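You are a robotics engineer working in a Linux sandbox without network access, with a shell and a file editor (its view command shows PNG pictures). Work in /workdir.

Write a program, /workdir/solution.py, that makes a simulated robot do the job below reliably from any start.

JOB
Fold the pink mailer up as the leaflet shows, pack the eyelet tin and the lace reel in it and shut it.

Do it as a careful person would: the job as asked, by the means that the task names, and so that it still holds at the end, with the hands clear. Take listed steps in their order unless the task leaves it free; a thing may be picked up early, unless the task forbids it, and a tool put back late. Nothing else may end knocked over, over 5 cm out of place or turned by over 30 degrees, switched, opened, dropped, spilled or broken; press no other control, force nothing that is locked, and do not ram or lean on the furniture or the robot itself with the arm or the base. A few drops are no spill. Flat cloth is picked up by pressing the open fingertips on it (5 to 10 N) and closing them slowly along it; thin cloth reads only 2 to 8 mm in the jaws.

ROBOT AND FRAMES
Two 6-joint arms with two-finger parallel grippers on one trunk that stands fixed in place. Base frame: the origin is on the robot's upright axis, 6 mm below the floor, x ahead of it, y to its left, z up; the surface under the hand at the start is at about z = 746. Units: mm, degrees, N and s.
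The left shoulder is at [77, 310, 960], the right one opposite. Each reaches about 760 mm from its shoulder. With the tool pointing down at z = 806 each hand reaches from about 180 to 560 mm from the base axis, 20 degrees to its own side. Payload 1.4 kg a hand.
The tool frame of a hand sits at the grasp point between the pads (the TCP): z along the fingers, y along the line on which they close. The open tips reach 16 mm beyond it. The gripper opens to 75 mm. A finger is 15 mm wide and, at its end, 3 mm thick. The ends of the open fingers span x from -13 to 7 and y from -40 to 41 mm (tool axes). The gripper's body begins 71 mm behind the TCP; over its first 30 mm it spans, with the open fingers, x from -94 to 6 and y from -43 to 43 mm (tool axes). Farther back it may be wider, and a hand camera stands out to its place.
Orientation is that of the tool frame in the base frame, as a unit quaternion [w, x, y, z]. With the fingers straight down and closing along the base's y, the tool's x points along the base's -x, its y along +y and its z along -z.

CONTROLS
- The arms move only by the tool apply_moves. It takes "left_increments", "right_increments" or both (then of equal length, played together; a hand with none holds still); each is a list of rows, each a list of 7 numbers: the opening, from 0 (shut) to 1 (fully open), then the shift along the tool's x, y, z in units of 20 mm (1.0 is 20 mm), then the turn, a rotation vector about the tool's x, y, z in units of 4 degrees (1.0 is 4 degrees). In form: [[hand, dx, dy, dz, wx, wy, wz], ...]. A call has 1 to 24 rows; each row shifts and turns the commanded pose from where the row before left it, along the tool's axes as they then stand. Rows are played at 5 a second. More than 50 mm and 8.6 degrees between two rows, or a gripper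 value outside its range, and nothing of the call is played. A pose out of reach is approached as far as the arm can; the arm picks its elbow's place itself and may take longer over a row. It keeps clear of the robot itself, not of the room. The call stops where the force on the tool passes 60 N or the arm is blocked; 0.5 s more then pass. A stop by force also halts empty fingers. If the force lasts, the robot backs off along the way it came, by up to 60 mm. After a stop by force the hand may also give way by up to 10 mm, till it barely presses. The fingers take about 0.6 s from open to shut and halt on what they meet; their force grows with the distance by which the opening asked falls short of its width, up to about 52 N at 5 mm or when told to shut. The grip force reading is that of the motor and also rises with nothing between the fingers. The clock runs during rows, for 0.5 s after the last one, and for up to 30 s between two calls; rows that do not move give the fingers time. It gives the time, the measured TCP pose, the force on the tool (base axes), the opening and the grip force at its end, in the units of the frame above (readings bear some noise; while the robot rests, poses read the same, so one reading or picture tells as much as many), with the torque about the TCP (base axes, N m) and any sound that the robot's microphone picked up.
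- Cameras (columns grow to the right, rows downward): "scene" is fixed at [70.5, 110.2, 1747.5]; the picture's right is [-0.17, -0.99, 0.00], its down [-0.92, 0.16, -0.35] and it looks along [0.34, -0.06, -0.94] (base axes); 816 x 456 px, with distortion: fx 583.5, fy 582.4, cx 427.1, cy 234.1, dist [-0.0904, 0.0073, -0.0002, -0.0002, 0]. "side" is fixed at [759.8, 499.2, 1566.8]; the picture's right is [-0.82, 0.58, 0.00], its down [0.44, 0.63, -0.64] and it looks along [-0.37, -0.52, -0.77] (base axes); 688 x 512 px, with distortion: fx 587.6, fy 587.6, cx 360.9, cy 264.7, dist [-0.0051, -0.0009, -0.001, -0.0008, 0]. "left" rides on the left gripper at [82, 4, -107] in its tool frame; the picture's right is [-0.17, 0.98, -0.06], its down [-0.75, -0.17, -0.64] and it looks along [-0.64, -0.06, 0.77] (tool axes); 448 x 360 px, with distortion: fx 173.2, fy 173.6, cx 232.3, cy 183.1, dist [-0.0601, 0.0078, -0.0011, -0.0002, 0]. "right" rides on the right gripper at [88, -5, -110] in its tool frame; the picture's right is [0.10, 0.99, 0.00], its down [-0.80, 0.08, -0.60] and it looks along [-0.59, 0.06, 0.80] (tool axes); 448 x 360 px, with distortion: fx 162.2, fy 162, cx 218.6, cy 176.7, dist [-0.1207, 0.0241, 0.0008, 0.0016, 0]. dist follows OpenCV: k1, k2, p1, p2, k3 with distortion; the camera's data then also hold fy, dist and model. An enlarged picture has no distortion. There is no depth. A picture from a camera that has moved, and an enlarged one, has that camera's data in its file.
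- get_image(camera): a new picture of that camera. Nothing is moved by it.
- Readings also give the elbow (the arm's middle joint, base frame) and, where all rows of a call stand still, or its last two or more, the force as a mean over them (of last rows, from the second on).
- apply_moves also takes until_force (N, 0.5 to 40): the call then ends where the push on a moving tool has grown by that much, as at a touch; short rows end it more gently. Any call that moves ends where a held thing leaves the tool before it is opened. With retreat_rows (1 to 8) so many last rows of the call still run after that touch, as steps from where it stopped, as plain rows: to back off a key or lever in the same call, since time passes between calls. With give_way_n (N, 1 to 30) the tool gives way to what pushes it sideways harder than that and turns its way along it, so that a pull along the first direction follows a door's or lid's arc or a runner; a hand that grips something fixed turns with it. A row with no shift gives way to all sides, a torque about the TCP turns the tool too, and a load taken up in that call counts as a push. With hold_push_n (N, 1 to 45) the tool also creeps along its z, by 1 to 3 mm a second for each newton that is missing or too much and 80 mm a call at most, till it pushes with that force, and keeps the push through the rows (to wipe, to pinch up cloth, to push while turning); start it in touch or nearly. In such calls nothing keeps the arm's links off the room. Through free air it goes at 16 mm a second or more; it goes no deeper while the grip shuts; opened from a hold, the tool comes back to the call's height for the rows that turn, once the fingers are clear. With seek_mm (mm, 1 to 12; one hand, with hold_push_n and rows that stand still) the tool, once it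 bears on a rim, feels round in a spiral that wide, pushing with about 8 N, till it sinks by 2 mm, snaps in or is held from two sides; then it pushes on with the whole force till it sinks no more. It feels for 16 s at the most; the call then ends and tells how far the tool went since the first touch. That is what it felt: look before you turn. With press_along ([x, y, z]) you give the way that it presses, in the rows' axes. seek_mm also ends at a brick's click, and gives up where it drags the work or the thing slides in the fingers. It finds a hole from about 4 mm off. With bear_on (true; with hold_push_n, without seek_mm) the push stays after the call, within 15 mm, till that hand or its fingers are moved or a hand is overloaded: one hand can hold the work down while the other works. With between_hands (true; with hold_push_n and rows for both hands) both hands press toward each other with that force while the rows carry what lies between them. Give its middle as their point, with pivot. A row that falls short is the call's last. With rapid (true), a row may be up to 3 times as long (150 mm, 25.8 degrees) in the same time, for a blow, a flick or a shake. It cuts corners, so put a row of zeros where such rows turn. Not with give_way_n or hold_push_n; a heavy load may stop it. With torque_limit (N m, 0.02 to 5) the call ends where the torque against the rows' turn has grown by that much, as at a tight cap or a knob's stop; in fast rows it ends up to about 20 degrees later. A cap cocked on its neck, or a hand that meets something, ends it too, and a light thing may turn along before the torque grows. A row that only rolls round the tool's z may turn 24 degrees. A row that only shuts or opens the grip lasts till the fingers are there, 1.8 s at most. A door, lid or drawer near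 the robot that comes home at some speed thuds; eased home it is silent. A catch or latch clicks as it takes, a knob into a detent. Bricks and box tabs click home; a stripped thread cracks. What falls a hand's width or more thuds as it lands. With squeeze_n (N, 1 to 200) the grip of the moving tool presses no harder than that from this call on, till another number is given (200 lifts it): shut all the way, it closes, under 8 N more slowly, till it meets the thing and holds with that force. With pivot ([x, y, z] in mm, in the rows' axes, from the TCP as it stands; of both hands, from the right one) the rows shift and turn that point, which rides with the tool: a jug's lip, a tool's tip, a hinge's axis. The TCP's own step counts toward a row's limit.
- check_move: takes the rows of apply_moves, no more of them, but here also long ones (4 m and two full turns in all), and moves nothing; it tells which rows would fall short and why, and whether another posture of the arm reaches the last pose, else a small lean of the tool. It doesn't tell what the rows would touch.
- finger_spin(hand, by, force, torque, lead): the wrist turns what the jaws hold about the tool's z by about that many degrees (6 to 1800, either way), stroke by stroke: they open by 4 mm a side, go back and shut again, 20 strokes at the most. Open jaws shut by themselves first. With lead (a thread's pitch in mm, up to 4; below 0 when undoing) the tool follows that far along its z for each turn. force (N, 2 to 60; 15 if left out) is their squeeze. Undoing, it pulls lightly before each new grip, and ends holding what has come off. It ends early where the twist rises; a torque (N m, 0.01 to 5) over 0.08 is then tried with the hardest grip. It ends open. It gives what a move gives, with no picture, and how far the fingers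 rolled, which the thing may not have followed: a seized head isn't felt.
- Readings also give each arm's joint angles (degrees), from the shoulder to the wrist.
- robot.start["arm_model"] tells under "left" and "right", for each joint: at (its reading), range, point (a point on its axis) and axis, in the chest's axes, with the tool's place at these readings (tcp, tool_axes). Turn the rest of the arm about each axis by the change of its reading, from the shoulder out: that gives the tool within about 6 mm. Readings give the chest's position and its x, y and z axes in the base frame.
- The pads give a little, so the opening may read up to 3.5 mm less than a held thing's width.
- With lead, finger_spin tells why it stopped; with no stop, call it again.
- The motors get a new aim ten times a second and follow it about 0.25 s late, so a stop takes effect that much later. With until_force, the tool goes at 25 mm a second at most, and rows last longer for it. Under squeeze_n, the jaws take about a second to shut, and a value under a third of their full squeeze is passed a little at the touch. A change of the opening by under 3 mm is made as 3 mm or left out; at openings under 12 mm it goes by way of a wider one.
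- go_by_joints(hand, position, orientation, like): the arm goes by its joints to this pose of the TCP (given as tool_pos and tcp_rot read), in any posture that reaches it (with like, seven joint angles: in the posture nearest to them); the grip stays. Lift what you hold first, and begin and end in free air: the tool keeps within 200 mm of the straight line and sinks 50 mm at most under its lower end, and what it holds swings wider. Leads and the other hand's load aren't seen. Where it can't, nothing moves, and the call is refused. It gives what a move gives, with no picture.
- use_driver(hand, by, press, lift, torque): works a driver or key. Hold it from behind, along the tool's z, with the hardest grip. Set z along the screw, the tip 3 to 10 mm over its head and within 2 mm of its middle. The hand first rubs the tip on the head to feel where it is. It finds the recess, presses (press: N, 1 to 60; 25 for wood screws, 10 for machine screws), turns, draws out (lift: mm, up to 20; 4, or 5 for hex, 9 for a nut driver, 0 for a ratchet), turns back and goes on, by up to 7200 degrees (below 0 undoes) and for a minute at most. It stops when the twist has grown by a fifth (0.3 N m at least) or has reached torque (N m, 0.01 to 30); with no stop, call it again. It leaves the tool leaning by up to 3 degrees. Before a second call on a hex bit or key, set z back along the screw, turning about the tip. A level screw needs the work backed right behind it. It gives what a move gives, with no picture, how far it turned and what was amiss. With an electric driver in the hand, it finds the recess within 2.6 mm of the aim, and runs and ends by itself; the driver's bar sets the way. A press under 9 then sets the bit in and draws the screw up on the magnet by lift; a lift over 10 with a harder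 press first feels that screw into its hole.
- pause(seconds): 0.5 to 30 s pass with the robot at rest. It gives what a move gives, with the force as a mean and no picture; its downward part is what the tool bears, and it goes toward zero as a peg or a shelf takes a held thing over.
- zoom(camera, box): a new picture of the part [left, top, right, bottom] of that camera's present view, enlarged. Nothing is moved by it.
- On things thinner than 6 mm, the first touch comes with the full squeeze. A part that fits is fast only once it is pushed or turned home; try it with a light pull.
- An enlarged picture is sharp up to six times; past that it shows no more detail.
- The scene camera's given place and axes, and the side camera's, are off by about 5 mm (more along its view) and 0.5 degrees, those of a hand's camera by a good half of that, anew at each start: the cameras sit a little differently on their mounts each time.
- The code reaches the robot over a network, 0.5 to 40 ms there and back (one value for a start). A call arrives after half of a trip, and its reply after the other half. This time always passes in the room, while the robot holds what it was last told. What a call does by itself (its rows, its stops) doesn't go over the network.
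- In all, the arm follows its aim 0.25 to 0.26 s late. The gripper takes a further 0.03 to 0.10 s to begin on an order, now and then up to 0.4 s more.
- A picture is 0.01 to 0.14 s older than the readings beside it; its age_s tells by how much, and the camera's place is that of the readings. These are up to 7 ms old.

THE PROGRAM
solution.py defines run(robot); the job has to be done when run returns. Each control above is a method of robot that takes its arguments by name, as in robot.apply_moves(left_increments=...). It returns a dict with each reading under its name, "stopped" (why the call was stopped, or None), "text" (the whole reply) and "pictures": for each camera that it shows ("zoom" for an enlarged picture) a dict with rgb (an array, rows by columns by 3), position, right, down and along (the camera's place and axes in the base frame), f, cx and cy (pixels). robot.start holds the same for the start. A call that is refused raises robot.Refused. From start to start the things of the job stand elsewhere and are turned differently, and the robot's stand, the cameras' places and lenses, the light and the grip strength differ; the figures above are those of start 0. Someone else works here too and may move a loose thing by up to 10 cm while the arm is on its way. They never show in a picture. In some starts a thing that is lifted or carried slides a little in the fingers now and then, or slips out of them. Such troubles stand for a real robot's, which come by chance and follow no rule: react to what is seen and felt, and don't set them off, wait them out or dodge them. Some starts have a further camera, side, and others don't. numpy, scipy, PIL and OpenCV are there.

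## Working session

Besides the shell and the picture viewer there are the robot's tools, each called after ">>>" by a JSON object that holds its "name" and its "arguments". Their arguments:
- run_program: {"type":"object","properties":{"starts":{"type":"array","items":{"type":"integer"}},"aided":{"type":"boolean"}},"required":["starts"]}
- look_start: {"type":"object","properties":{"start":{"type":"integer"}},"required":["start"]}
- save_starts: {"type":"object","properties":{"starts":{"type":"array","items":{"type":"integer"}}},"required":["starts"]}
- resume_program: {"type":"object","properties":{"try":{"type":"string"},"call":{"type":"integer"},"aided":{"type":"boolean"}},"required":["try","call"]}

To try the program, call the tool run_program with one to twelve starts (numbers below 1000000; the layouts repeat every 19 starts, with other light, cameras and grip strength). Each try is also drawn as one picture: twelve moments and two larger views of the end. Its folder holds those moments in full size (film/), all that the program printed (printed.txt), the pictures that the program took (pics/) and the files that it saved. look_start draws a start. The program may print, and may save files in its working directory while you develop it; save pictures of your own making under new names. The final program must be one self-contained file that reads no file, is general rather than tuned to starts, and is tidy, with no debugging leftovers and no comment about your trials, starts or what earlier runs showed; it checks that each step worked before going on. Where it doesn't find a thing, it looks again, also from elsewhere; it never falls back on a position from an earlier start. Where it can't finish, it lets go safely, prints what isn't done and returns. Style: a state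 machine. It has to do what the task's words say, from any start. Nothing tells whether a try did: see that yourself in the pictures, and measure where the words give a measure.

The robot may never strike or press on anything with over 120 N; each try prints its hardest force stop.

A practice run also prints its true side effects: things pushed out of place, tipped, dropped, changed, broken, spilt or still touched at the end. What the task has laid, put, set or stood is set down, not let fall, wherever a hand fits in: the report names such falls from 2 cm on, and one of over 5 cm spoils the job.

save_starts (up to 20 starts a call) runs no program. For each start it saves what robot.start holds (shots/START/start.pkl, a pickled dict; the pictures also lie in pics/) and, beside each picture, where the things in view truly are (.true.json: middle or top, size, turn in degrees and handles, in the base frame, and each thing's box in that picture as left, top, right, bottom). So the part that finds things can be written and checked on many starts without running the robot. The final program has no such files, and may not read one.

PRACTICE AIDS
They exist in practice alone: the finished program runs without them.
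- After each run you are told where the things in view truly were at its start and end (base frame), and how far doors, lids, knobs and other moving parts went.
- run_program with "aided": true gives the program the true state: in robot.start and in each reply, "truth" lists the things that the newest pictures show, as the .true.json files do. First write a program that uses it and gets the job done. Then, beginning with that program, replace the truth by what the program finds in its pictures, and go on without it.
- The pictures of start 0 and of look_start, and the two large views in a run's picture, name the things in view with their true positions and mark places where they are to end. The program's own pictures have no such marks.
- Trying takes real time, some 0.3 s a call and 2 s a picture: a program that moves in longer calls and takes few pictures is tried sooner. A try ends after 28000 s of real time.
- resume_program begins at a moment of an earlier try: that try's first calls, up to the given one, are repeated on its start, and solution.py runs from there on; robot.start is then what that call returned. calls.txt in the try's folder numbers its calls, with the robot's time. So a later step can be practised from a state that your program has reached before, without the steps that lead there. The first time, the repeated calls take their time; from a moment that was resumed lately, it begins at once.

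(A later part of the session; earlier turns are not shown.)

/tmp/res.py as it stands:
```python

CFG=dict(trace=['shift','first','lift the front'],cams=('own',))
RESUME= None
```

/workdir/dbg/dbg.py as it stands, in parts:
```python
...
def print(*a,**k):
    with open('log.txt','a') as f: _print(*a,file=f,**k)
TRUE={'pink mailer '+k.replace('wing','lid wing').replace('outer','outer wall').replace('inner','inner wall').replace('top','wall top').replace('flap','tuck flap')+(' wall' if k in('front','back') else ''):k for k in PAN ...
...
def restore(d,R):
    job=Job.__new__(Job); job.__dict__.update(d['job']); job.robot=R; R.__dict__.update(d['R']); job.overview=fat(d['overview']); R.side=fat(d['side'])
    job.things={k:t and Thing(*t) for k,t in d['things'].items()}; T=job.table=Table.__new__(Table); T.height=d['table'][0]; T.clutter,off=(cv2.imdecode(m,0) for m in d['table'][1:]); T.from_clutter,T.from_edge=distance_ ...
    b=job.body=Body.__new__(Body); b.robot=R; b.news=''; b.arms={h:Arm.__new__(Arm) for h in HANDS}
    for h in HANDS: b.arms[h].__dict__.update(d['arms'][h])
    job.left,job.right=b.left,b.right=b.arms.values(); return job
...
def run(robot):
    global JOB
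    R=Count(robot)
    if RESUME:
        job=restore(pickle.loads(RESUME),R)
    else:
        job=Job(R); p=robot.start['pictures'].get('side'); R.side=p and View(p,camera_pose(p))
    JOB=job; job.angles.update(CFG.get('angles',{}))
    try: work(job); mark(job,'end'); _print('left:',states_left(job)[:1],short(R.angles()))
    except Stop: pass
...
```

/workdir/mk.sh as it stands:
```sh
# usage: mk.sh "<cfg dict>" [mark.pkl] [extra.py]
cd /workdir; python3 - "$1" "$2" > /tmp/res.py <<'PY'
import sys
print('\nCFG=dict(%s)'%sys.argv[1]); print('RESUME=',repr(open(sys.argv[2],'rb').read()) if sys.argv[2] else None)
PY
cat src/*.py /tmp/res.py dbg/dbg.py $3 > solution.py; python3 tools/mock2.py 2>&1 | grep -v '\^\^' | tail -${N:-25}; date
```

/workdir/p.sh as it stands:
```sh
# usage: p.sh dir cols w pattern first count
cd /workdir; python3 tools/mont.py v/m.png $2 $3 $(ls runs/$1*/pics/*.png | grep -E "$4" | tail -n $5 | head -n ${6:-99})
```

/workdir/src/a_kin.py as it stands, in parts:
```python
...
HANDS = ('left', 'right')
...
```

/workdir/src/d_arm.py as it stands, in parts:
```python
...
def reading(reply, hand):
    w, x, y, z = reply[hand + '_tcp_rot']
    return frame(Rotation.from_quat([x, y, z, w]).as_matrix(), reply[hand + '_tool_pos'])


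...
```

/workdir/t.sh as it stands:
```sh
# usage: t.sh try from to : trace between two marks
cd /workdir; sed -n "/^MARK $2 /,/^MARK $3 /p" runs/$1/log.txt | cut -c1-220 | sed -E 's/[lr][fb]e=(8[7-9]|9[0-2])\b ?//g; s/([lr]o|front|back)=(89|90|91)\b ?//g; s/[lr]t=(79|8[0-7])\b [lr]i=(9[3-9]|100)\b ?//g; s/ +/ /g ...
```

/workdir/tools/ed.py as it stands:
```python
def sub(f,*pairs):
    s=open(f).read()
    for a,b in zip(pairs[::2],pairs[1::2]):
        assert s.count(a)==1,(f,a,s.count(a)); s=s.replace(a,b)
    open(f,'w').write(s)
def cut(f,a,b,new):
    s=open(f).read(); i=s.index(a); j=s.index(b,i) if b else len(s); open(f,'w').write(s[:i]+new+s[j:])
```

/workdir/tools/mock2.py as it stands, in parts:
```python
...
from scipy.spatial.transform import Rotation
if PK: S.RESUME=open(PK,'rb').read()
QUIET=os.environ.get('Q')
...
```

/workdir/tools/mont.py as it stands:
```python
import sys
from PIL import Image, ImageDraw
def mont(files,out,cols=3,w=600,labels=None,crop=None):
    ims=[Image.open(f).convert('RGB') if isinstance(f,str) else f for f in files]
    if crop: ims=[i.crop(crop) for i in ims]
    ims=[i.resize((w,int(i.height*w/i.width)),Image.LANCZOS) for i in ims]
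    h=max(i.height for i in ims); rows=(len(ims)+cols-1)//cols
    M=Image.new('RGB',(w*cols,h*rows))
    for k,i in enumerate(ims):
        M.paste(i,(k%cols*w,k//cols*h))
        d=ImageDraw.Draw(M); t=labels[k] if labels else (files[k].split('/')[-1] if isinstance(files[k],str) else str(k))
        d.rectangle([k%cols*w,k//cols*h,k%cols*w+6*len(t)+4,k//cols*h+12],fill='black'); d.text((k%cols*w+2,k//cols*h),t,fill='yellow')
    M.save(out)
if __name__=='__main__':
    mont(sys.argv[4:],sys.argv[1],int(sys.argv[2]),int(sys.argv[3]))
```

View /workdir/runs/077_start18/film.png

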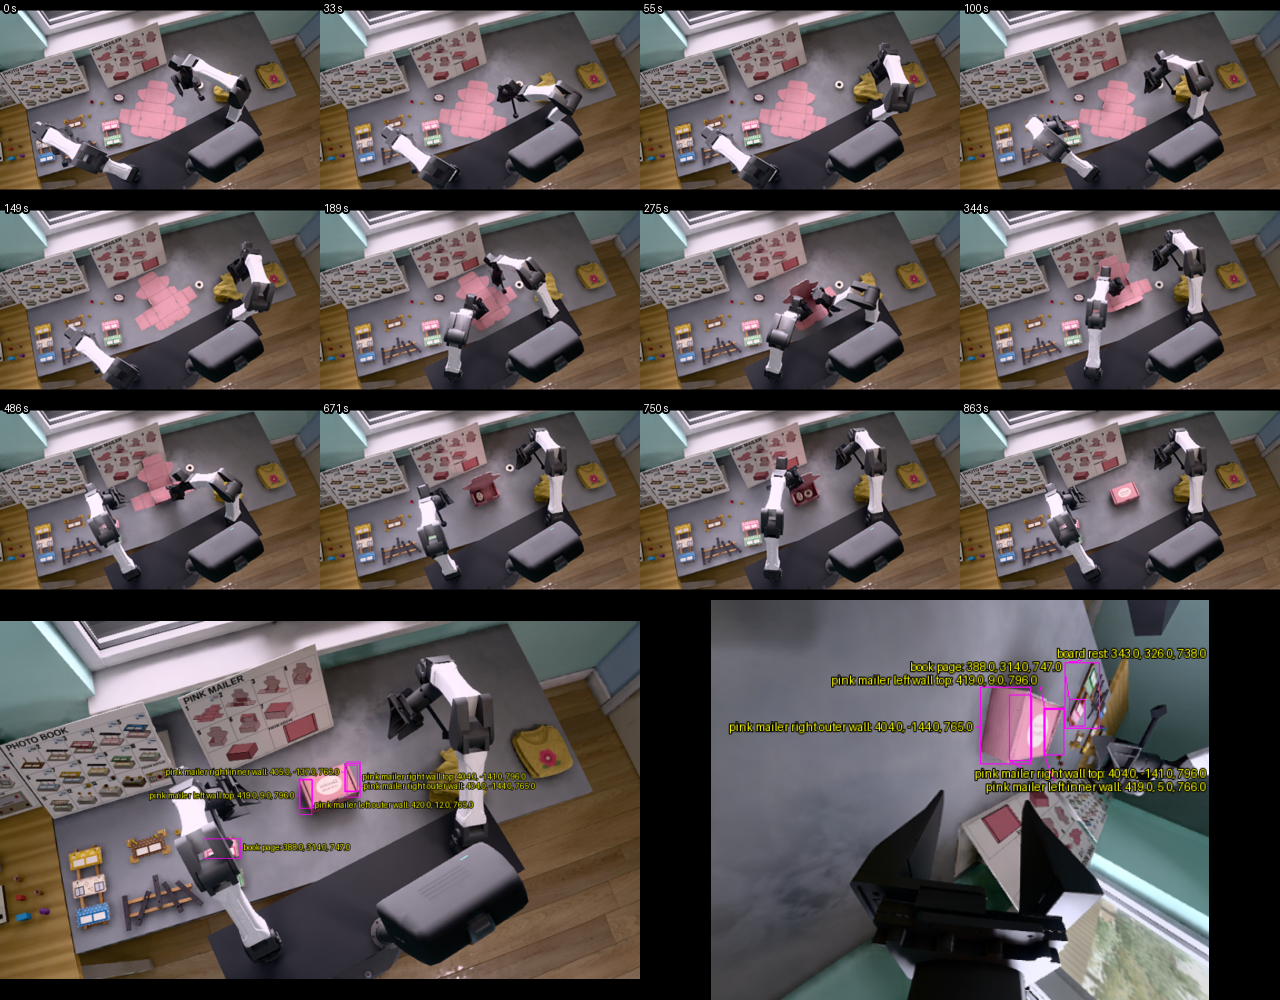

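```bash
cd /workdir && cat > tools/sum.py <<'EOF'
"""compact summary. args: run-prefix [from] [to]"""
import sys,re,glob
lo,hi=(int(a) for a in (sys.argv[2:]+['0','9999'][len(sys.argv)-2:]))
for d in sorted(glob.glob('/workdir/runs/%s%s/'%(sys.argv[1],'' if 'start' in sys.argv[1] else '*'))):
    print('##',d.split('/')[-2],open(d+'printed.txt').read().strip()[-260:]); out=[]
    for blk in open(d+'log.txt').read().split('MARK ')[1:]:
        L=blk.split('\n'); n=int(L[0].split()[0])
        if not lo<=n<=hi: continue
        t=re.sub(r' t=\d+','',L[0])
        for l in L[1:]:
            if l.startswith('TROUBLE'): t+=' in '+'>'.join(re.findall(r"\('(\w+)',",l)[1:])
            elif l.startswith('  see'):
                l=re.sub(r'see \d+','=>',l)
                if 'TRUE' in l:
                    a,b=l.split(' TRUE'); b=re.sub(r' [lr][fb]e=(8[89]|90)\b','',b); l=a+(' TRUE' if '=' in b else '')+b
                t+=re.sub(r'POSE \[ *-?[0-2]\. +-?[0-2]\. +-?\d\.\] -?[01] ','',l)
            elif l.startswith('  thing'): t+=re.sub(r'thing \d+','',l) if 'err' in l or 'LOST' in l or n==0 else ''
            elif l.startswith('  TEXT'): t+=' '+re.sub(r'TEXT \d+','',l)[:70]
            elif l.startswith('  choose'): t+=re.sub(r'choose \w+','|',l)
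            elif re.match(r'[a-z ]+: ',l): t+=' !!'+l.split(':',1)[1][:90]
        for a,b in ((r' +',' '),(' the ',' '),(r'\.( |\])',r'\1'),(' m=10',''),(r' \ds\b',''),("'",''),('left','L'),('right','R'),(', ',','),(r'\[ ','['),(' wall',''),(' mailer',''),('look for things','seek'),(' =>',''),('heard: ','')): t=re.sub(a,b,t)
        out.append(t.strip())
    print('; '.join(out))
EOF
for k in 1 9 10 11 15; do python3 tools/sum.py 077_start$k | cut -c1-3300; done
```

```text
## 077_start1 left: ['set the base down'] front=90 back=90 flap=36 lfe=89 lbe=89 lw=97 lo=90 lt=81 li=98 rfe=89 rbe=89 rw=94 ro=90 rt=86 ri=93
0 find blank (272,54,-2) reel 0.81 [400 -183] -6 tin 0.73 [373 327] 134; 58 move lace reel aside | R h14 l30 w50 a0 to [500 -290] 8 (272,54,-2) reel LOST; 70 seek (272,54,-2); 78 seek (272,54,-2) reel 0.66 [502 -289] 0 err [5 -1]; 85 fold a first ear | ((R,(0,50),0,0),0) (272,54,-2) lbe=0 rbe=105 | (320,-50,15) m=8; 111 shift | (R,0) (318,-50,15) rbe=93 tin LOST; 123 seek (318,-50,15); 131 seek (318,-51,15); 139 seek (318,-50,15); 147 calibrate anew (318,-50,15); 202 fold L back ear (319,-50,15) lbe=105; 221 seek (318,-50,14); 229 seek (319,-50,14); 237 seek (319,-50,14); 245 raise back (318,-52,14) back=22 flap=6; 256 seek (318,-52,14); 264 seek (318,-52,14); 272 seek (318,-52,14) | (370,-50,0); 280 shift | (R,0) (371,-50,-0); 291 raise back (371,-50,-0) back=38; 303 seek (371,-50,-0) | (370,-70,-5); 310 shift | (R,0) (369,-70,-5); 321 lift front (380,-69,-4) base=-2 front=47 | (410,-10,-5) m=9; 337 shift | (R,0) (412,-11,-6); 348 stand front up (411,-11,-6) front=83; 360 fold R front ear (411,-10,-5) front=83 rfe=102; 379 fold L front ear (411,-12,-5) front=83 lfe=105; 399 raise L outer (410,-19,-6) front=83 lo=47 lt=42 li=10; 416 lock L inner (413,-19,-2)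 front=75 back=89 ro=-12 rt=-16 ri=-14 TRUE front=83 rw=0 ro=0 POSE [-6 1 0] -2 tilt 0 [click] (405,-19,-3) back=78 lo=89 lt=95 li=101; 437 raise R outer (405,-11,-3) back=84 ro=46 rt=57 ri=-0; 454 lock R inner [click] (406,-12,-3) back=86 ro=87 rt=101 ri=86; 469 pack eyelet tin | L h-49 l35 w42 a0 (406,-12,-3); 483 pack lace reel | R h-2 l35 w53 a0 (406,-11,-3) rbe=99; 497 fold L wing (407,-10,-3) lw=101; 518 fold R wing (411,-12,-3) rw=98; 538 crease tuck flap (393,-50,29) base=88 front=49 back=101 flap=7 lw=111 TRUE lw=97 POSE [72 1 0] -31 tilt 0; 549 set base down (402,-70,31) base=94 front=23 back=107 TRUE lw=97 ro=90 POSE [72 2 0] -29 tilt 0; 555 set base down (413,-91,36) base=97 TRUE lw=96 lo=90 POSE [75 3 0] -32 tilt 0; 561 set base down (427,-104,39) base=98 TRUE lw=96 lo=90 POSE [73 4 0] -33 tilt 0; 567 set base down (444,-123,43) base=100 rfe=118 TRUE lw=96 lo=90 POSE [73 5 0] -32 tilt 0; 573 set base down (461,-143,47) base=102 TRUE lw=96 ro=90 POSE [76 7 0] -31 tilt 0; 579 set base down (425,-130,19) base=121 front=-7 flap=-9 lo=117 lt=89 ro=95 TRUE lw=97 lo=90 POSE [101 0 0] 0 tilt 0; 585 end
## 077_start9 left: ['crease the tuck flap'] front=90 back=91 lid=54 flap=36 lfe=90 lbe=90 lw=95 lo=90 lt=83 li=96 rfe=90 rbe=89 rw=97 ro=90 rt=95 ri=84
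0 find blank (333,-179,-17) reel 0.95 [503 -406] 0 tin 0.80 [515 -27] 96; 58 move eyelet tin aside | R h96 l30 w41 a0 to [620 -330] 1 (333,-179,-17); 69 fold a first ear | ((R,(0,50),0,0),0) (333,-179,-17) lbe=-1 rbe=108 TRUE rbe=102 | (330,-50,15); 99 shift | (R,0) (327,-52,15) rbe=92; 111 calibrate anew (327,-52,15); 166 fold L back ear (328,-52,15) lbe=105; 184 raise back (327,-53,15) back=22; 195 raise back (327,-53,15) back=39; 206 lift front (333,-49,16) base=2 front=46 | (400,-70,0) m=7; 223 shift | (R,0) (400,-70,-0); 234 stand front up (400,-70,-0) front=85; 246 fold R front ear (400,-71,-0) lo=30 lt=10 rfe=99 TRUE lo=0; 266 fold L front ear (396,-71,-0) lfe=100 lo=2 lt=-2; 285 raise L outer (394,-81,-1) lo=49 lt=51 li=0; 302 lock L inner (390,-82,-0) back=86 ro=38 rt=-16 ri=-14 TRUE ro=1 [click] (390,-81,-1) back=83 lo=88 lt=96 li=94; 322 raise R outer (391,-74,-0) back=89 ro=50 rt=50 ri=11; 339 lock R inner [click] (390,-72,-1) back=89 ro=90 rt=70 ri=126 tilt 0; 354 pack eyelet tin | R h-1 l35 w39 a0 tin 0.82 [621 -328] -4 err [3 2] (390,-73,-1); 368 pack lace reel | R h-10 l35 w50 a0 reel 0.92 [505 -405] -2 err [4 1] (391,-72,-0); 382 fold L wing (390,-72,-0) lw=100; 402 fold R wing (389,-74,-0) rw=100 | (390,-30,-5); 422 shift | (L,None) (391,-31,-6); 435 crease tuck flap (419,-34,-4) flap=47 | (390,-30,0); 446 shift | (L,None) (395,-25,0); 459 shut lid (409,-21,-1) lid=54 flap=38 rfe=107 | (440,90,-10) m=-60; 475 shift | (L,None) !! L fingers missed card in slide_mailer>hold_front_wall>pinch (420,-48,-1) POSE [3 -1 0] -1 tilt 0 | (410,50,-20) m=-29; 487 shift | (L,None) !! L fingers missed card in slide_mailer>hold_front_wall>pinch (434,-77,1) | (430,30,-20) m=-16; 499 shift | (L,None) !! L fingers missed card in slide_mailer>hold_front_wall>pinch (445,-105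,4) | (430,30,-20) m=-15; 511 crease tuck flap !! R arm does not reach in take_lid>joints_near (445,-106,4) flap=28 | (430,10,-20) m=-10; 518 shift | (L,None) !! L fingers missed card in slide_mailer>hold_front_wall>pinch (457,-122,5) | (430,10,-20) m=-13; 530 shift | (L,None) !! L fingers missed card in slide_mailer>hold_front_wall>pinch (472,-151,6) | (430,10,-20) m=-13; 542 shift | (L,None) !! L fingers missed card in slide_mailer>hold_front_wall>pinch (493,-185,5) | (420,50,-20) m=-28; 554 crease tuck flap !! R arm does not reach in take_lid>joints_near (493,-185,5) flap=34 | (410,50,-20) m=-39; 561 shift | (R,None) !! R fingers missed card in slide_mailer>hold_front_wall>pinch (506,-153,6) | (410,90,-20) m=-28; 573 shift | (R,None) !! R fingers missed card in slide_mailer>hold_front_wall>pinch (517,-122,5) | (410,90,-20) m=-30; 585 shift | (R,None) !! R fingers missed card in slide_mailer>hold_front_wall>pinch (537,-94,7) | (410,50,-20) m=-35; 597 crease tuck flap !! R arm does not reach in take_lid>joints_near (537,-94,7) flap=35; 604 end
## 077_start10 left: ['lift the front wall'] front=83 back=45 lfe=102 lbe=100 lo=18 lt=3 li=35 rfe=91 rbe=91 ro=8
0 find blank (472,36,4) reel 0.94 [638 -152] -1 tin 0.82 [660 298] 59; 58 move lace reel aside | R h19 l30 w50 a0 to [500 -290] 8 m=9 (472,36,4); 69 fold a first ear | ((L,(0,50),0,0),100) (382,29,5) lbe=2 rbe=4; 84 calibrate anew (382,28,5); 139 fold a first ear | ((L,(0,50),0,0),0) m=6 (381,28,5) lbe=2 rbe=1; 165 fold a first ear | ((L,(0,50),0,0),0) m=6 (381,28,5) lbe=2 rbe=1; 190 fold a first ear | ((L,(0,50),0,0),0) m=6 (382,28,5) lbe=2 rbe=1; 217 fold a first ear | ((L,(0,50),0,0),0) m=6 (381,28,5) lbe=3 rbe=1; 242 fold a first ear | ((L,(0,50),0,0),0) m=7 (382,28,5) lbe=-1 rbe=1; 269 fold a first ear | ((L,(0,50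),0,0),0) m=6 (382,28,5) lbe=2 rbe=1; 294 fold a first ear | ((L,(0,50),0,0),0) m=6 (382,28,5) lbe=104 rbe=1 | (360,-50,0); 323 shift | (L,15) (362,-47,0) lbe=90; 334 calibrate anew (363,-47,0); 389 fold R back ear (363,-47,0) rbe=106; 406 raise back (363,-48,0) back=19 flap=10 rbe=92; 418 raise back (363,-48,0) back=35; 430 lift front (364,-48,1) base=-3 front=48 | (410,-30,-5) m=9; 446 shift | (R,0) (411,-32,-5); 457 stand front up (410,-32,-5) front=83; 469 fold R front ear (407,-31,-4) front=83 rfe=103; 488 fold L front ear (404,-33,-4) front=83 lfe=104 rfe=93; 508 raise L outer (399,-47,-5) base=35 front=79 lbe=82 lo=49 lt=47 li=-0 POSE [8 3 29] -0 tilt 36; 525 set base down (388,-60,4) base=36 front=69 flap=10 lo=41 POSE [9 3 30] -0 tilt 38; 532 set base down (383,-60,5) base=-1 lbe=92; 539 stand front up (383,-60,5) front=82 | (410,-10,-5); 551 shift | (L,None) (409,-17,-10) base=35 front=77 lbe=78 lo=53 POSE [9 2 29] -1 tilt 36; 564 set base down (407,-15,-10) base=-1 lbe=94; 571 lock L inner (407,-19,-8) back=87 rw=8 ro=42 TRUE lid=0 rw=0 ro=0 POSE [-4 1 0] -2 tilt 0 [stopped in row 16 (L hand): held thing L tool; (422,136,-19) base=88 front=35 back=146 lbe=76 lw=-16 lo=149 lt=114 li=41 rbe=124 rw=42 TRUE front=76 back=55 lw=1 lo=89 rbe=91 POSE [-27 8 154] 5 tilt 56; 593 set base down (367,122,20) base=3 front=23 flap=20 lbe=118 lo=107 lt=72 li=13 rfe=51 rw=0 ro=20 TRUE front=77 flap=0 lfe=83 lo=54 POSE [-52 45 52] -71 tilt 40 | (390,-30,0) m=-2; 600 shift | (L,0) !! L fingers missed card in slide_mailer>take_back_ear>pinch (366,88,20) lfe=76 lo=65 lt=58 li=-9 rfe=9 TRUE front=83 flap=0 lfe=96 lo=33 POSE [-49 53 49] -73 tilt 38 | (390,-30,0) m=-3; 612 lift front !! arms would meet in check_apart (385,84,33) base=-7 front=-0 rfe=-1 rw=22 ro=8 rt=-14 ri=-16 TRUE flap=0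 lfe=97 lo=19 rw=0 POSE [-63 58 37] -71 tilt 50 | (390,-30,0) m=7; 622 shift | (L,0) (397,-2,28) base=0 lo=69 rw=-4 ro=-8 TRUE front=67 flap=0 lfe=102 lbe=100 lo=26 POSE [-38 68 39] -83 tilt 54 | (390,-30,0) m=-3; 633 lift front !! arms would meet in check_apart (397,-22,33) base=-2 front=-6 lfe=72 rw=8 TRUE flap=0 lfe=102 lo=18 rw=1 POSE [-42 64 35] -81 tilt 45 | (390,-30,0) m=-2; 643 lift front !! arms would meet in check_apart (381,-68,42) base=-4 front=-15 lid=16 lfe=114 lo=53 lt=66 TRUE lid=0 flap=0 rfe=91 rbe=91 rw=1 POSE [-78 61 35] -68 tilt 45; 653 end
## 077_start11 left: ['raise the right outer wall'] front=84 back=50 lfe=88 lbe=89 lo=48 lt=44 li=65 rfe=92 rbe=91
0 find blank (421,-46,-13) reel 0.94 [665 124] -1 tin 0.83 [500 -258] 8; 58 move lace reel aside | L h-21 l45 w47 a0 to [570 170] 5 (421,-46,-13); 69 fold a first ear | ((R,(0,50),0,0),40) (387,-38,-13) lbe=2 rbe=-0; 84 fold a first ear | ((R,(0,50),0,0),0) (387,-37,-13) lbe=1 rbe=103 | (330,-50,5) m=9; 113 shift | (R,0) (331,-53,5) rbe=93; 124 calibrate anew (331,-52,5); 179 fold L back ear (331,-53,5) lbe=103; 197 raise back (330,-53,4) back=23; 208 raise back (329,-54,3) back=40; 219 lift front (331,-54,4) base=-0 front=43 | (410,-30,-5); 236 shift | (L,15) (407,-29,-5) lbe=93; 247 stand front up (407,-29,-5) front=83; 259 fold R front ear (405,-28,-5) front=83 rfe=102; 277 fold L front ear (404,-30,-5) front=83 lfe=101; 297 raise L outer (402,-36,-6) front=83 lo=51 lt=53 li=2; 314 lock L inner (398,-37,-5) back=87 rt=-10 ri=-14 TRUE ro=0 [stopped in row 5 (L hand): held thing L tool; c (398,138,20) base=79 front=55 back=107 lid=-16 flap=-12 lw=44 lo=99 lt=104 li=125 rw=46 ro=-16 rt=-10 TRUE front=82 back=54 lid=-0 lw=0 lo=89 POSE [-20 11 161] -31 tilt 38; 336 set base down [stopped in row 21 (L hand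): held thing L tool; (409,278,103) base=1 back=94 lw=54 ro=26 rt=4 TRUE front=82 back=54 lid=-1 lw=0 lo=89 POSE [10 39 180] -119 tilt 43 | (390,-30,0); 343 shift | (L,0) !! L fingers missed card in slide_mailer>take_back_ear>pinch (442,267,112) front=65 lbe=73 lo=141 lt=76 rw=58 ro=18 rt=-6 TRUE front=82 back=54 lid=-1 lw=0 lo=88 POSE [22 63 176] -115 tilt 53 | (390,-30,0); 355 move lace reel aside | L h51 l38 w47 a0 to [650 400] -17 m=9 [thud] reel 0.19 [550 128] 2 err [-17 -42] !! lace reel is no longer where it lay in pick_up (407,178,88) front=55 back=58 lfe=59 lw=82 lo=115 lt=84 rbe=47 rw=100 ro=28 TRUE front=82 back=45 lbe=82 lw=0 lo=52 POSE [57 42 43] -102 tilt 41 reel LOST; 365 seek (409,161,96) lfe=17 lo=101 rbe=19 TRUE front=82 back=44 lbe=82 lw=0 lo=50 POSE [79 35 42] -110 tilt 40; 390 seek (416,156,100) front=101 lfe=-13 lo=91 lt=106 TRUE front=82 back=44 lbe=82 lw=0 lo=48 POSE [87 36 42] -113 tilt 39; 415 seek (421,152,103) front=127 lbe=57 TRUE front=82 lbe=82 lw=0 lo=48 POSE [92 36 42] -115 tilt 39; 440 seek (425,152,105) lo=67 TRUE front=82 lbe=82 lw=0 lo=48 POSE [95 37 42] -117 tilt 39; 465 seek (429,151,107) lo=49 TRUE front=82 lbe=82 lw=0 POSE [99 38 42] -118 tilt 39; 490 seek (431,151,107) TRUE front=82 lbe=82 lw=0 POSE [98 41 42] -118 tilt 39; 515 seek (434,149,108) TRUE front=82 lbe=82 lw=0 POSE [101 40 42] -119 tilt 39 | (390,-30,-10); 540 shift | (L,None) !! L fingers missed card in slide_mailer>hold_front_wall>pinch (441,157,114) TRUE front=82 back=36 lbe=82 lw=0 lo=52 POSE [100 36 35] -122 tilt 30 tin 0.65 [538 -253] 119 err [36 4] | (390,-30,-10); 552 shift | (L,None) !! L fingers missed card in slide_mailer>hold_front_wall>pinch (464,148,118) lbe=17 lw=52 lo=31 rw=120 TRUE front=81 back=36 lbe=82 lw=0 lo=52 POSE [97 53 34] -116 tilt 30 | (390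,-30,-10); 564 shift | (L,None) !! L fingers missed card in slide_mailer>hold_front_wall>pinch (485,124,130) lbe=7 TRUE front=81 back=37 lbe=83 lw=0 lo=51 POSE [109 51 35] -121 tilt 33 | (390,-30,-10); 576 lock L inner !! R arm does not reach in swing_back_wall>take_back_ear>joints_near (487,124,131) back=43 lo=40 lt=124 li=137 TRUE front=81 back=37 lbe=83 lw=0 lo=51 POSE [111
## 077_start15 left: ['shut the lid'] front=91 back=91 lid=86 flap=43 lfe=90 lbe=90 lw=98 lo=90 lt=83 li=97 rfe=90 rbe=90 rw=98 ro=90 rt=86 ri=93
0 find blank (433,22,-51) reel 0.94 [382 -170] -1 tin 0.71 [660 86] 173; 58 move lace reel aside | R h19 l30 w46 a0 to [500 -290] 8 (433,22,-51) reel 0.94 [497 -289] 4 err [-3 -1]; 69 move eyelet tin aside | L h-16 l38 w40 a10 to [600 230] 4 m=1 tin 0.74 [663 86] 172 err [3 -1] (430,22,-50); 80 fold a first ear | ((R,(0,50),25,0),0) m=8 (433,22,-49) lbe=-1 rbe=105 | (320,-70,5); 109 shift | (R,0) (320,-73,5) rbe=95; 121 calibrate anew (320,-73,5); 176 fold L back ear (322,-72,5) lbe=106; 193 raise back (322,-73,4) back=23; 205 raise back (322,-74,4) back=38; 217 lift front (339,-72,4) base=-1 front=46 | (390,-30,-5) m=9; 234 shift | (L,15) (388,-29,-5) lbe=92; 245 stand front up (391,-30,-4) front=83; 257 fold R front ear (389,-29,-4) front=83 rfe=101; 277 fold L front ear (390,-30,-4) front=83 lfe=101; 297 raise L outer (390,-33,-5) front=83 lo=48 lt=53 li=7 TRUE rw=0 | (380,-30,-10); 314 shift | (L,None) !! L fingers missed card in slide_mailer>hold_front_wall>pinch (399,-82,2) lt=63 TRUE rw=0 | (380,-30,-10); 326 shift | (L,None) (380,-44,-10) front=83 lfe=89 TRUE rw=0; 339 lock L inner (378,-43,-9) back=86 ro=44 rt=22 ri=26 TRUE ro=0 [click] (376,-43,-10) back=85 lo=89 lt=64 li=89 | (390,-30,0); 358 shift | (L,None) (389,-31,-0); 371 raise R outer (389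,-27,-0) lbe=104 ro=49 rt=50 ri=8; 388 lock R inner [click] (388,-27,-0) back=88 ro=89 rt=65 ri=93; 403 pack eyelet tin | L h-4 l35 w42 a0 m=8 (388,-26,-0); 417 pack lace reel | R h-2 l35 w46 a0 (388,-26,-0); 431 fold L wing (391,-24,-1) lw=100; 450 fold R wing (392,-24,-2) lbe=114 rw=98; 469 crease tuck flap (394,-25,-1) flap=50 | (370,-30,-5); 480 shift | (L,None) (374,-29,-5); 493 shut lid (384,-29,-9) lid=54 flap=57; 509 shut lid (406,-32,-10) lid=54 flap=51; 520 shut lid (429,-35,-11) lid=55 flap=51 | (390,-30,0); 532 shut lid (458,-33,2) lid=55 flap=47; 543 end
```

```bash
cd /workdir && python3 - <<'EOF'
exec(open('tools/ed.py').read())
sub('mk.sh',"repr(open(sys.argv[2],'rb').read()) if sys.argv[2] else None","[open(f if 'pkl' in f else 'runs/%s_start%s/mark_%03d.pkl'%(*f.split(':')[:2],int(f.split(':')[2])),'rb').read() for f in sys.argv[2].split()]",
"python3 tools/mock2.py 2>&1 | grep -v '\\^\\^' | tail -${N:-25}","[ \"$N\" = 0 ] || python3 tools/mock2.py 2>&1 | grep -v '\\^\\^' | tail -${N:-25}")
sub('dbg/dbg.py',"job=restore(pickle.loads(RESUME),R)","job=restore(min(map(pickle.loads,RESUME),key=lambda d:sum(abs(d['arms'][h]['read']-reading(robot.start,h)).sum() for h in HANDS)),R)")
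sub('tools/mock2.py',"S.RESUME=open(PK,'rb').read()","S.RESUME=[open(PK,'rb').read()]")
EOF
sh mk.sh "trace=['lock','crease','shut'],cams=('own','side'),zoom=(130,(0,20,50)),once=['lock','crease','shut'],fine=dict(press_tab_home=4)" "077:11:314 077:1:538 077:15:493"
```

```text
shut the lid
  warn tuck_flap:1926 {'r flap': -1}
end
mock time 32
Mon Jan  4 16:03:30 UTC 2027
```

>>> {"name": "resume_program", "arguments": {"try": "077_start11", "call": 314, "aided": true}}

```text
start 11: the program ran to its end; ended at 593 s after 62 calls; force stops 0; side effects: none; picture: runs/078_start11/film.png
truly, at the start (base frame, mm): pink mailer middle [421.0, -40.0, 744.0], turned -103.0 degrees; eyelet tin middle [500.0, -251.0, 751.0], turned -171.0 degrees; pink mailer inside top [425.0, -40.0, 745.0], turned -103.0 degrees; lace reel middle [665.0, 130.0, 751.0], turned 99.0 degrees; pink mailer right inner wall middle [382.0, -211.0, 744.0], turned to -0.0 degrees (shut 90.0, open 0.0); pink mailer right wall top middle [390.0, -179.0, 744.0], turned to -0.0 degrees (shut 90.0, open 0.0); pink mailer left front ear middle [366.0, 72.0, 744.0], turned to -0.0 degrees (shut 90.0, open 0.0); pink mailer right outer wall middle [397.0, -146.0, 744.0], turned to -0.0 degrees (shut 90.0, open 0.0); pink mailer right front ear middle [324.0, -116.0, 744.0], turned to -0.0 degrees (shut 90.0, open 0.0); pink mailer left wall top middle [452.0, 100.0, 744.0], turned to -0.0 degrees (shut 90.0, open 0.0); pink mailer left outer wall middle [445.0, 67.0, 744.0], turned to -0.0 degrees (shut 90.0, open 0.0); pink mailer left inner wall middle [460.0, 132.0, 744.0], turned to -0.0 degrees (shut 90.0, open 0.0); pink mailer front wall middle [344.0, -22.0, 744.0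], turned to 0.0 degrees (shut 90.0, open 0.0); pink mailer right back ear middle [476.0, -151.0, 744.0], turned to 0.0 degrees (shut 90.0, open 0.0); book page middle [410.0, 295.0, 755.0], turned -111.0 degrees; board rest middle [449.0, 280.0, 747.0], turned -111.0 degrees
truly, at the end (base frame, mm): pink mailer middle [373.0, -7.0, 744.0], turned -91.0 degrees; eyelet tin middle [500.0, -251.0, 751.0], turned -171.0 degrees; pink mailer inside top [377.0, -7.0, 745.0], turned -91.0 degrees; lace reel middle [569.0, 176.0, 751.0], turned 104.0 degrees; pink mailer left wall top middle [375.0, 109.0, 795.0], turned to 45.0 degrees (shut 90.0, open 0.0); book page middle [489.0, 265.0, 755.0], turned -111.0 degrees; board rest middle [449.0, 280.0, 747.0], turned -111.0 degrees; book page middle [410.0, 295.0, 755.0], turned -111.0 degrees; pink mailer left inner wall middle [374.0, 81.0, 809.0], turned to 62.7 degrees (shut 90.0, open 0.0); pink mailer left lid wing middle [505.0, 79.0, 815.0], turned to 0.2 degrees (shut 90.0, open 0.0); pink mailer right inner wall middle [369.0, -183.0, 746.0], turned to 1.1 degrees (shut 90.0, open 0.0); pink mailer left back ear middle [431.0, 70.0, 779.0], turned to 82.4 degrees (shut 90.0, open 0.0); pink mailer left outer wall middle [375.0, 90.0, 768.0], turned to 51.7 degrees (shut 90.0, open 0.0); pink mailer right wall top middle [370.0, -150.0, 745.0], turned to 1.0 degrees (shut 90.0, open 0.0); pink mailer right lid wing middle [501.0, -99.0, 815.0], turned to 0.1 degrees (shut 90.0, open 0.0); pink mailer left front ear middle [342.0, 64.0, 775.0], turned to 102.2 degrees (shut 90.0, open 0.0)
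truly, parts that move: pink mailer right inner wall turns from 90 (shut) to 0 (open) degrees: -0 at the start, -0 to 1.4 on the way, 1.1 at the end; pink mailer right wall top turns from 90 (shut) to 0 (open) degrees: -0 at the start, -0 to 1.7 on the way, 1 at the end; pink mailer left front ear turns from 90 (shut) to 0 (open) degrees: -0 at the start, -11.8 to 172 on the way, 102.2 at the end; pink mailer right outer wall turns from 90 (shut) to 0 (open) degrees: -0 at the start, -0 to 5 on the way, 1 at the end; pink mailer right front ear turns from 90 (shut) to 0 (open) degrees: -0 at the start, -11.8 to 172 on the way, 101.3 at the end; pink mailer left wall top turns from 90 (shut) to 0 (open) degrees: -0 at the start, -0 to 89.4 on the way, 45 at the end; pink mailer left outer wall turns from 90 (shut) to 0 (open) degrees: -0 at the start, -0 to 90.9 on the way, 51.7 at the end; pink mailer left inner wall turns from 90 (shut) to 0 (open) degrees: -0 at the start, -0 to 111 on the way, 62.7 at the end
```

>>> {"name": "resume_program", "arguments": {"try": "077_start1", "call": 538, "aided": true}}

```text
start 1: the program ran to its end; ended at 941 s after 21 calls; force stops 0; side effects: none; picture: runs/079_start1/film.png
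truly, at the start (base frame, mm): pink mailer middle [266.0, 50.0, 742.0], turned -93.0 degrees; eyelet tin middle [370.0, 323.0, 749.0], turned -50.0 degrees; pink mailer inside top [270.0, 50.0, 744.0], turned -93.0 degrees; lace reel middle [392.0, -189.0, 750.0], turned 140.0 degrees; pink mailer right outer wall middle [261.0, -59.0, 742.0], turned to -0.0 degrees (shut 90.0, open 0.0); pink mailer right wall top middle [259.0, -92.0, 742.0], turned to -0.0 degrees (shut 90.0, open 0.0); pink mailer right back ear middle [340.0, -50.0, 742.0], turned to 0.0 degrees (shut 90.0, open 0.0); pink mailer right inner wall middle [258.0, -125.0, 742.0], turned to -0.0 degrees (shut 90.0, open 0.0); pink mailer left inner wall middle [275.0, 226.0, 742.0], turned to -0.0 degrees (shut 90.0, open 0.0); pink mailer right front ear middle [184.0, -42.0, 742.0], turned to -0.0 degrees (shut 90.0, open 0.0); pink mailer left wall top middle [273.0, 193.0, 742.0], turned to -0.0 degrees (shut 90.0, open 0.0); pink mailer left back ear middle [349.0, 143.0, 742.0], turned to 0.0 degrees (shut 90.0, open 0.0); pink mailer back wall middle [346.0, 46.0, 742.0], turned to -0.0 degrees (shut 90.0, open 0.0); pink mailer left outer wall middle [272.0, 159.0, 742.0], turned to -0.0 degrees (shut 90.0, open 0.0); pink mailer front wall middle [187.0, 54.0, 742.0], turned to 0.0 degrees (shut 90.0, open 0.0); pink mailer right lid wing middle [419.0, -46.0, 742.0], turned to 0.0 degrees (shut 90.0, open 0.0)
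truly, at the end (base frame, mm): pink mailer middle [455.0, -20.0, 742.0], turned -92.0 degrees; eyelet tin middle [458.0, 13.0, 752.0], turned -3.0 degrees; pink mailer inside top [459.0, -20.0, 744.0], turned -92.0 degrees; lace reel middle [450.0, -45.0, 753.0], turned 128.0 degrees; mailer leaflet middle [607.0, 201.0, 874.0], turned -71.0 degrees; pink mailer right lid wing middle [477.0, -86.0, 850.0], turned to 95.1 degrees (shut 90.0, open 0.0); yellow baby t-shirt middle [341.0, -371.0, 762.0], its own corners (two of the hem, then the upper outer ends) [[293.0, -458.0, 743.0], [340.0, -437.0, 762.0], [446.0, -436.0, 744.0], [291.0, -285.0, 742.0]], the middle of its top edge [431.0, -387.0, 749.0], 26% lying open; pink mailer right wall top middle [452.0, -95.0, 804.0], turned to 85.5 degrees (shut 90.0, open 0.0); pink mailer left wall top middle [458.0, 56.0, 804.0], turned to 81.2 degrees (shut 90.0, open 0.0); pink mailer left lid wing middle [483.0, 44.0, 850.0], turned to 97.0 degrees (shut 90.0, open 0.0); pink mailer right outer wall middle [452.0, -98.0, 773.0], turned to 89.6 degrees (shut 90.0, open 0.0); pink mailer right front ear middle [425.0, -94.0, 771.0], turned to 89.4 degrees (shut 90.0, open 0.0); pink mailer left outer wall middle [459.0, 59.0, 773.0], turned to 89.6 degrees (shut 90.0, open 0.0); pink mailer left front ear middle [431.0, 57.0, 771.0], turned to 89.5 degrees (shut 90.0, open 0.0); pink mailer right inner wall middle [452.0, -91.0, 774.0], turned to 93.8 degrees (shut 90.0, open 0.0); pink mailer right back ear middle [479.0, -96.0, 771.0], turned to 89.4 degrees (shut 90.0, open 0.0)
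truly, parts that move: pink mailer right outer wall turns from 90 (shut) to 0 (open) degrees: -0 at the start, -0 to 90.6 on the way, 89.6 at the end; pink mailer right wall top turns from 90 (shut) to 0 (open) degrees: -0 at the start, -0 to 98.6 on the way, 85.5 at the end; pink mailer right back ear turns from 90 (shut) to 0 (open) degrees: 0 at the start, 0 to 172 on the way, 89.4 at the end; pink mailer right inner wall turns from 90 (shut) to 0 (open) degrees: -0 at the start, -0 to 110.4 on the way, 93.8 at the end; pink mailer left inner wall turns from 90 (shut) to 0 (open) degrees: -0 at the start, -0 to 110.1 on the way, 98.1 at the end; pink mailer right front ear turns from 90 (shut) to 0 (open) degrees: -0 at the start, -13.4 to 172 on the way, 89.4 at the end; pink mailer left wall top turns from 90 (shut) to 0 (open) degrees: -0 at the start, -0 to 89.5 on the way, 81.2 at the end; pink mailer left back ear turns from 90 (shut) to 0 (open) degrees: 0 at the start, 0 to 172 on the way, 89.5 at the end
```

>>> {"name": "resume_program", "arguments": {"try": "077_start15", "call": 493, "aided": true}}

```text
start 15: the program ran to its end; ended at 968 s after 32 calls; force stops 0; side effects: none; picture: runs/080_start15/film.png
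truly, at the start (base frame, mm): pink mailer middle [438.0, 26.0, 746.0], turned -141.0 degrees; eyelet tin middle [664.0, 92.0, 753.0], turned -6.0 degrees; pink mailer inside top [440.0, 23.0, 748.0], turned -141.0 degrees; lace reel middle [388.0, -167.0, 753.0], turned 140.0 degrees; pink mailer right inner wall middle [301.0, -85.0, 746.0], turned to -0.0 degrees (shut 90.0, open 0.0); pink mailer right wall top middle [327.0, -64.0, 746.0], turned to -0.0 degrees (shut 90.0, open 0.0); pink mailer right outer wall middle [353.0, -43.0, 746.0], turned to -0.0 degrees (shut 90.0, open 0.0); book page middle [408.0, 289.0, 758.0], turned -114.0 degrees; pink mailer front wall middle [388.0, 88.0, 746.0], turned to 0.0 degrees (shut 90.0, open 0.0); pink mailer left front ear middle [463.0, 148.0, 746.0], turned to -0.0 degrees (shut 90.0, open 0.0); pink mailer right back ear middle [412.0, -95.0, 746.0], turned to 0.0 degrees (shut 90.0, open 0.0); board rest middle [450.0, 271.0, 749.0], turned -114.0 degrees; book page middle [491.0, 252.0, 758.0], turned -114.0 degrees; pink mailer right front ear middle [314.0, 26.0, 746.0], turned to -0.0 degrees (shut 90.0, open 0.0); pink mailer right lid wing middle [468.0, -152.0, 746.0], turned to 0.0 degrees (shut 90.0, open 0.0); pink mailer left outer wall middle [522.0, 95.0, 746.0], turned to -0.0 degrees (shut 90.0, open 0.0)
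truly, at the end (base frame, mm): pink mailer middle [391.0, -26.0, 746.0], turned -94.0 degrees; eyelet tin middle [387.0, 8.0, 756.0], turned -5.0 degrees; pink mailer inside top [395.0, -26.0, 748.0], turned -94.0 degrees; lace reel middle [386.0, -54.0, 756.0], turned 121.0 degrees; book page middle [408.0, 289.0, 758.0], turned -114.0 degrees; board rest middle [450.0, 271.0, 749.0], turned -114.0 degrees; book page middle [491.0, 252.0, 758.0], turned -114.0 degrees; pink mailer right wall top middle [387.0, -101.0, 807.0], turned to 85.9 degrees (shut 90.0, open 0.0); pink mailer left wall top middle [396.0, 49.0, 808.0], turned to 82.1 degrees (shut 90.0, open 0.0); pink mailer right lid wing middle [385.0, -89.0, 818.0], turned to 98.5 degrees (shut 90.0, open 0.0); pink mailer left lid wing middle [393.0, 38.0, 818.0], turned to 97.6 degrees (shut 90.0, open 0.0); pink mailer left outer wall middle [396.0, 53.0, 777.0], turned to 89.6 degrees (shut 90.0, open 0.0); pink mailer right outer wall middle [386.0, -104.0, 777.0], turned to 89.6 degrees (shut 90.0, open 0.0); pink mailer right back ear middle [414.0, -102.0, 775.0], turned to 90.0 degrees (shut 90.0, open 0.0); pink mailer left inner wall middle [396.0, 46.0, 778.0], turned to 97.1 degrees (shut 90.0, open 0.0); pink mailer right inner wall middle [387.0, -97.0, 778.0], turned to 93.4 degrees (shut 90.0, open 0.0)
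truly, parts that move: pink mailer right inner wall turns from 90 (shut) to 0 (open) degrees: -0 at the start, -0 to 111 on the way, 93.4 at the end; pink mailer right wall top turns from 90 (shut) to 0 (open) degrees: -0 at the start, -0 to 98.6 on the way, 85.9 at the end; pink mailer right outer wall turns from 90 (shut) to 0 (open) degrees: -0 at the start, -0 to 90.7 on the way, 89.6 at the end; pink mailer front wall turns from 90 (shut) to 0 (open) degrees: 0 at the start, 0 to 141 on the way, 91.3 at the end; pink mailer left front ear turns from 90 (shut) to 0 (open) degrees: -0 at the start, -12.7 to 172 on the way, 89.7 at the end; pink mailer right back ear turns from 90 (shut) to 0 (open) degrees: 0 at the start, 0 to 172 on the way, 90 at the end; pink mailer right front ear turns from 90 (shut) to 0 (open) degrees: -0 at the start, -12.7 to 172 on the way, 90 at the end; pink mailer right lid wing turns from 90 (shut) to 0 (open) degrees: 0 at the start, -0.4 to 166.5 on the way, 98.5 at the end
```

```bash
cd /workdir; sh t.sh 078_start11 314 999; ls runs/078*/pics | tr '\n' ' '
```

```text
MARK 314 lock the left inner wall t=546
take_bac r 62,-71,47 off -0,-1,-0 F 0,0,0 w30 | == 317 [0 0 0.] 0 front=83 back=38 rfe=101 
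pinch r 62,-75,47 off -0,-1,-0 F 0,0,0 w2 | == 320 [0 0 0.] 0 front=83 back=38 rfe=101 
swing_ba r 22,-75,40 off -4,-1,-1 F -0.8,-0,-0.6 w2 | == 323 [-3 -1 0.] 0 front=82 back=85 rfe=101 
 see 327 (398,-37,-6) back=87 ro=14 rt=-16 ri=-14 TRUE ro=1
roll_sid l -12,26,62 off -1,-2,1 F -0,-1.5,-2 w62 | == 330 [-0 0 0.] 0 front=82 back=86 lfe=102 lt=61 li=30 rfe=101 
roll_sid l -12,56,19 off 2,-2,4 F 0,0,-0.6 w25 | == 333 [ 0 -2 0.] 0 front=82 back=86 lt=89 li=69 rfe=101 
roll_sid l -12,74,10 off 4,-1,3 F 0,0,1 w9 | == 336 [ 1 -0 1.] 1 1 front=82 back=86 lt=69 li=111 rfe=101 
 fine l [-10 75 12.] w9 r [ 22 -74 39.] w2 == 338 [-1 1 0.] 1 front=82 back=86 lt=70 li=110 rfe=101 
press_ta l -12,74,10 off -1,1,0 F 0,0,-14 w9 | == 341 [-1 1 0.] 1 front=82 back=86 lt=70 li=110 rfe=101 
 fine l [-3 74 16.] w36 r [ 31 -75 52.] w25 == 343 [-1 6 0.] 0 front=82 back=76 lt=67 li=92 rfe=101 
 fine l [-6 78 70.] w36 r [ 30 -106 105.] w25 == 345 [-13 16 26.] 3 20 front=82 back=51 lo=86 lt=58 li=80 rfe=101 
 fine l [ -8 110 84.] w24 r [ 41 -161 115.] w25 == 347 [-26 23 15.] 5 18 front=82 back=43 lbe=82 lo=51 lt=48 li=64 
 fine l [ -9 124 85.] w24 r [ 51 -214 127.] w25 == 349 [-25 23 17.] 5 21 front=82 back=43 lbe=82 lo=49 lt=48 li=63 rfe=101
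 fine l [-12 139 84.] w24 r [ 52 -226 128.] w25 == 351 [-23 23 21.] 5 26 front=82 back=43 lbe=82 lo=47 lt=48 li=63 rfe=101
 fine l [-12 135 86.] w24 r [ 52 -226 128.] w25 == 353 [-22 22 23.] 5 28 front=82 back=42 lbe=82 lo=49 lt=50 li=64 rfe=101
press_ta l -8,73,68 off 2,1,4 F 0,0,0 w24 | == 356 [-27 22 8.] 5 10 front=82 back=42 lfe=95 lbe=82 lo=56 lt=51 li=66 rfe=101 
 fine l [-7 71 63.] w24 r [ 52 -226 128.] w25 == 358 [-27 22 0.] 5 front=82 back=42 lfe=101 lbe=82 lo=54 lt=51 li=68 rfe=101 
press_ta l -8,72,64 off 0,-8,-6 F 0,0,-16 w24 | == 361 [-27 22 0.] 5 front=85 back=42 lfe=121 lbe=82 lo=62 lt=43 li=75 rfe=101 
 fine l [-9 61 55.] w24 r [ 52 -226 128.] w25 == 363 [-27 22 0.] 5 front=87 back=42 lfe=131 lbe=82 lo=65 lt=38 li=80 rfe=101 
press_ta l -8,72,64 off -1,-12,-9 F 0,0,-24 w24 | == 366 [-27 22 0.] 5 front=87 back=42 lfe=133 lbe=82 lo=66 lt=38 li=80 rfe=101 
 fine l [-10 61 52.] w24 r [ 52 -226 128.] w25 == 368 [-27 22 0.] 5 front=88 back=42 lfe=136 lbe=82 lo=67 lt=35 li=83 rfe=101 
press_ta l -8,72,64 off -3,-12,-14 F 0,0,-32 w24 | == 371 [-27 22 0.] 5 back=42 lfe=142 lbe=82 lo=68 lt=34 li=84 rfe=101 
 see 376 (372,-13,-1) back=41 lbe=85 lo=50 lt=100 li=98
 thing 376 reel 0.94 [569 170.] 1
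 thing 376 tin 0.86 [ 499 -257.] 8
MARK 376 end t=593
357_right.json 357_right.png 359_right.json 359_right.png 360_zoom.json 360_zoom.png 362_right.json 362_right.png 363_zoom.json 363_zoom.png 365_right.json 365_right.png 366_zoom.json 366_zoom.png 367_zoom.json 367_zoom.png 368_zoom.json 368_zoom.png 369_left.json 369_left.png 370_right.json 370_right.png 372_left.json 372_left.png 373_zoom.json 373_zoom.png 375_left.json 375_left.png 376_zoom.json 376_zoom.png 378_left.json 378_left.png 379_zoom.json 379_zoom.png 381_zoom.json 381_zoom.png 383_left.json 383_left.png 384_zoom.json 384_zoom.png 386_zoom.json 386_zoom.png 388_zoom.json 388_zoom.png 391_zoom.json 391_zoom.png 393_zoom.json 393_zoom.png 395_zoom.json 395_zoom.png 397_zoom.json 397_zoom.png 399_left.json 399_left.png 400_zoom.json 400_zoom.png 402_zoom.json 402_zoom.png 404_left.json 404_left.png 405_zoom.json 405_zoom.png 407_zoom.json 407_zoom.png 409_left.json 409_left.png 410_zoom.json 410_zoom.png 412_zoom.json 412_zoom.png 414_left.json 414_left.png 415_zoom.json 415_zoom.png 417_zoom.json 417_zoom.png 418_zoom.json 418_zoom.png 419_left.json 419_left.png 420_right.json 420_right.png 
```

```bash
cd /workdir && sh p.sh 078 3 430 '37[5689]|38[3468]|391' 9; sh t.sh 079_start1 538 999; sh t.sh 080_start15 493 999
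```

```text
MARK 538 crease the tuck flap t=908
crease_f l -10,76,63 off -27,34,-52 F -0,-1,-14 w55 | == 541 [1 0 0.] 0 lw=97 rw=95 rt=86
take_lid r 47,-25,191 off -1,-3,4 F 0,0,0 w60 | == 544 [1 0 0.] 0 lw=97 rw=95 rt=86
pinch r 47,-25,191 off -1,-3,-1 F 0,0,0 w2 | == 547 [1 0 0.] 0 lw=97 rw=95 rt=86
crease_f l -10,76,63 off -38,40,-57 F -1.2,-0,-14 w55 | r 29,-25,162 off 2,-4,4 F 1.2,0,0 w3 | == 550 [51 1 4.] 0 4 lid=11 flap=63 lw=97 rw=95 
crease_f l -10,76,63 off -36,40,-57 F 0,0,-14 w55 | r -16,-125,212 off 1,-2,4 F 0,0,0 w46 | == 554 [50 2 0.] 0 flap=35 lw=97 rw=95 rt=86
 see 559 (401,-52,30) base=86 front=49 flap=11 lw=109 TRUE lw=97 POSE [71 3 0.] -31 tilt 0
 thing 559 reel 0.96 [405 -37.] -2 err [-51 2.]
 thing 559 tin 0.80 [411 19.] -1 err [-52 0.]
MARK 559 end t=941
MARK 493 shut the lid t=933
tuck_fla l -10,76,63 off -31,34,-50 F 0,-1,-14 w56 | r 37,12,193 off -2,-0,4 F 0,0,0 w40 | == 496 [ 0 -2 0.] 1 flap=49 lw=98 rw=99 rt=86
tuck_fla l -10,76,63 off -38,38,-54 F -0.9,0,-14 w56 | r 6,12,142 off 10,-0,1 F 1.8,-0,-7.8 w26 | == 499 [10 -2 0.] 1 lid=11 flap=105 lw=98 rw=99 rt=86
tuck_fla l -10,76,63 off -37,38,-54 F -0.5,0,-14 w56 | r -9,12,131 off 4,-1,-3 F 1,-0,-7.7 w27 | == 503 [10 -2 0.] 1 lid=26 flap=110 lw=98 rw=99 rt=86
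tuck_fla l -10,76,63 off -38,38,-54 F -0.9,0,-14 w56 | r -22,12,117 off 8,-1,2 F 1.7,-0,-6.2 w28 | == 506 [10 -2 0.] 1 lid=34 flap=110 lw=98 rw=98 rt=86
tuck_fla l -10,76,63 off -41,39,-54 F -1,0,-14 w56 | r -32,12,101 off 7,-1,1 F 2.1,-0,-4.9 w32 | == 509 [16 -3 0.] -0 lid=49 flap=96 lw=98 rw=98 rt=86
tuck_fla l -10,76,63 off -41,39,-54 F -1.2,0,-14 w56 | r -38,12,83 off 9,-1,3 F 2.4,-0,-4 w33 | == 512 [21 -3 0.] -0 lid=60 flap=88 lw=98 rw=98 rt=86
tuck_fla l -10,76,63 off -43,39,-54 F -1.5,0,-14 w56 | r -41,12,69 off 12,-1,6 F 3,-0,-3.5 w39 | == 515 [28 -4 0.] -1 lid=66 flap=79 lw=98 rw=98 
tuck_fla l -10,106,88 off -0,1,-4 F 0,0,0 w56 | r -9,12,62 off -3,-5,1 F 0,0,-8 w67 | == 518 [10 -3 0.] 2 lid=86 flap=46 lw=98 rw=98 rt=86
 see 525 (385,-28,-5) lid=54 flap=55 TRUE 
 thing 525 reel 0.95 [390 -55.] -4 err [10 3.]
 thing 525 tin 0.84 [390 6.] -1 err [8 2.]
MARK 525 end t=968
```

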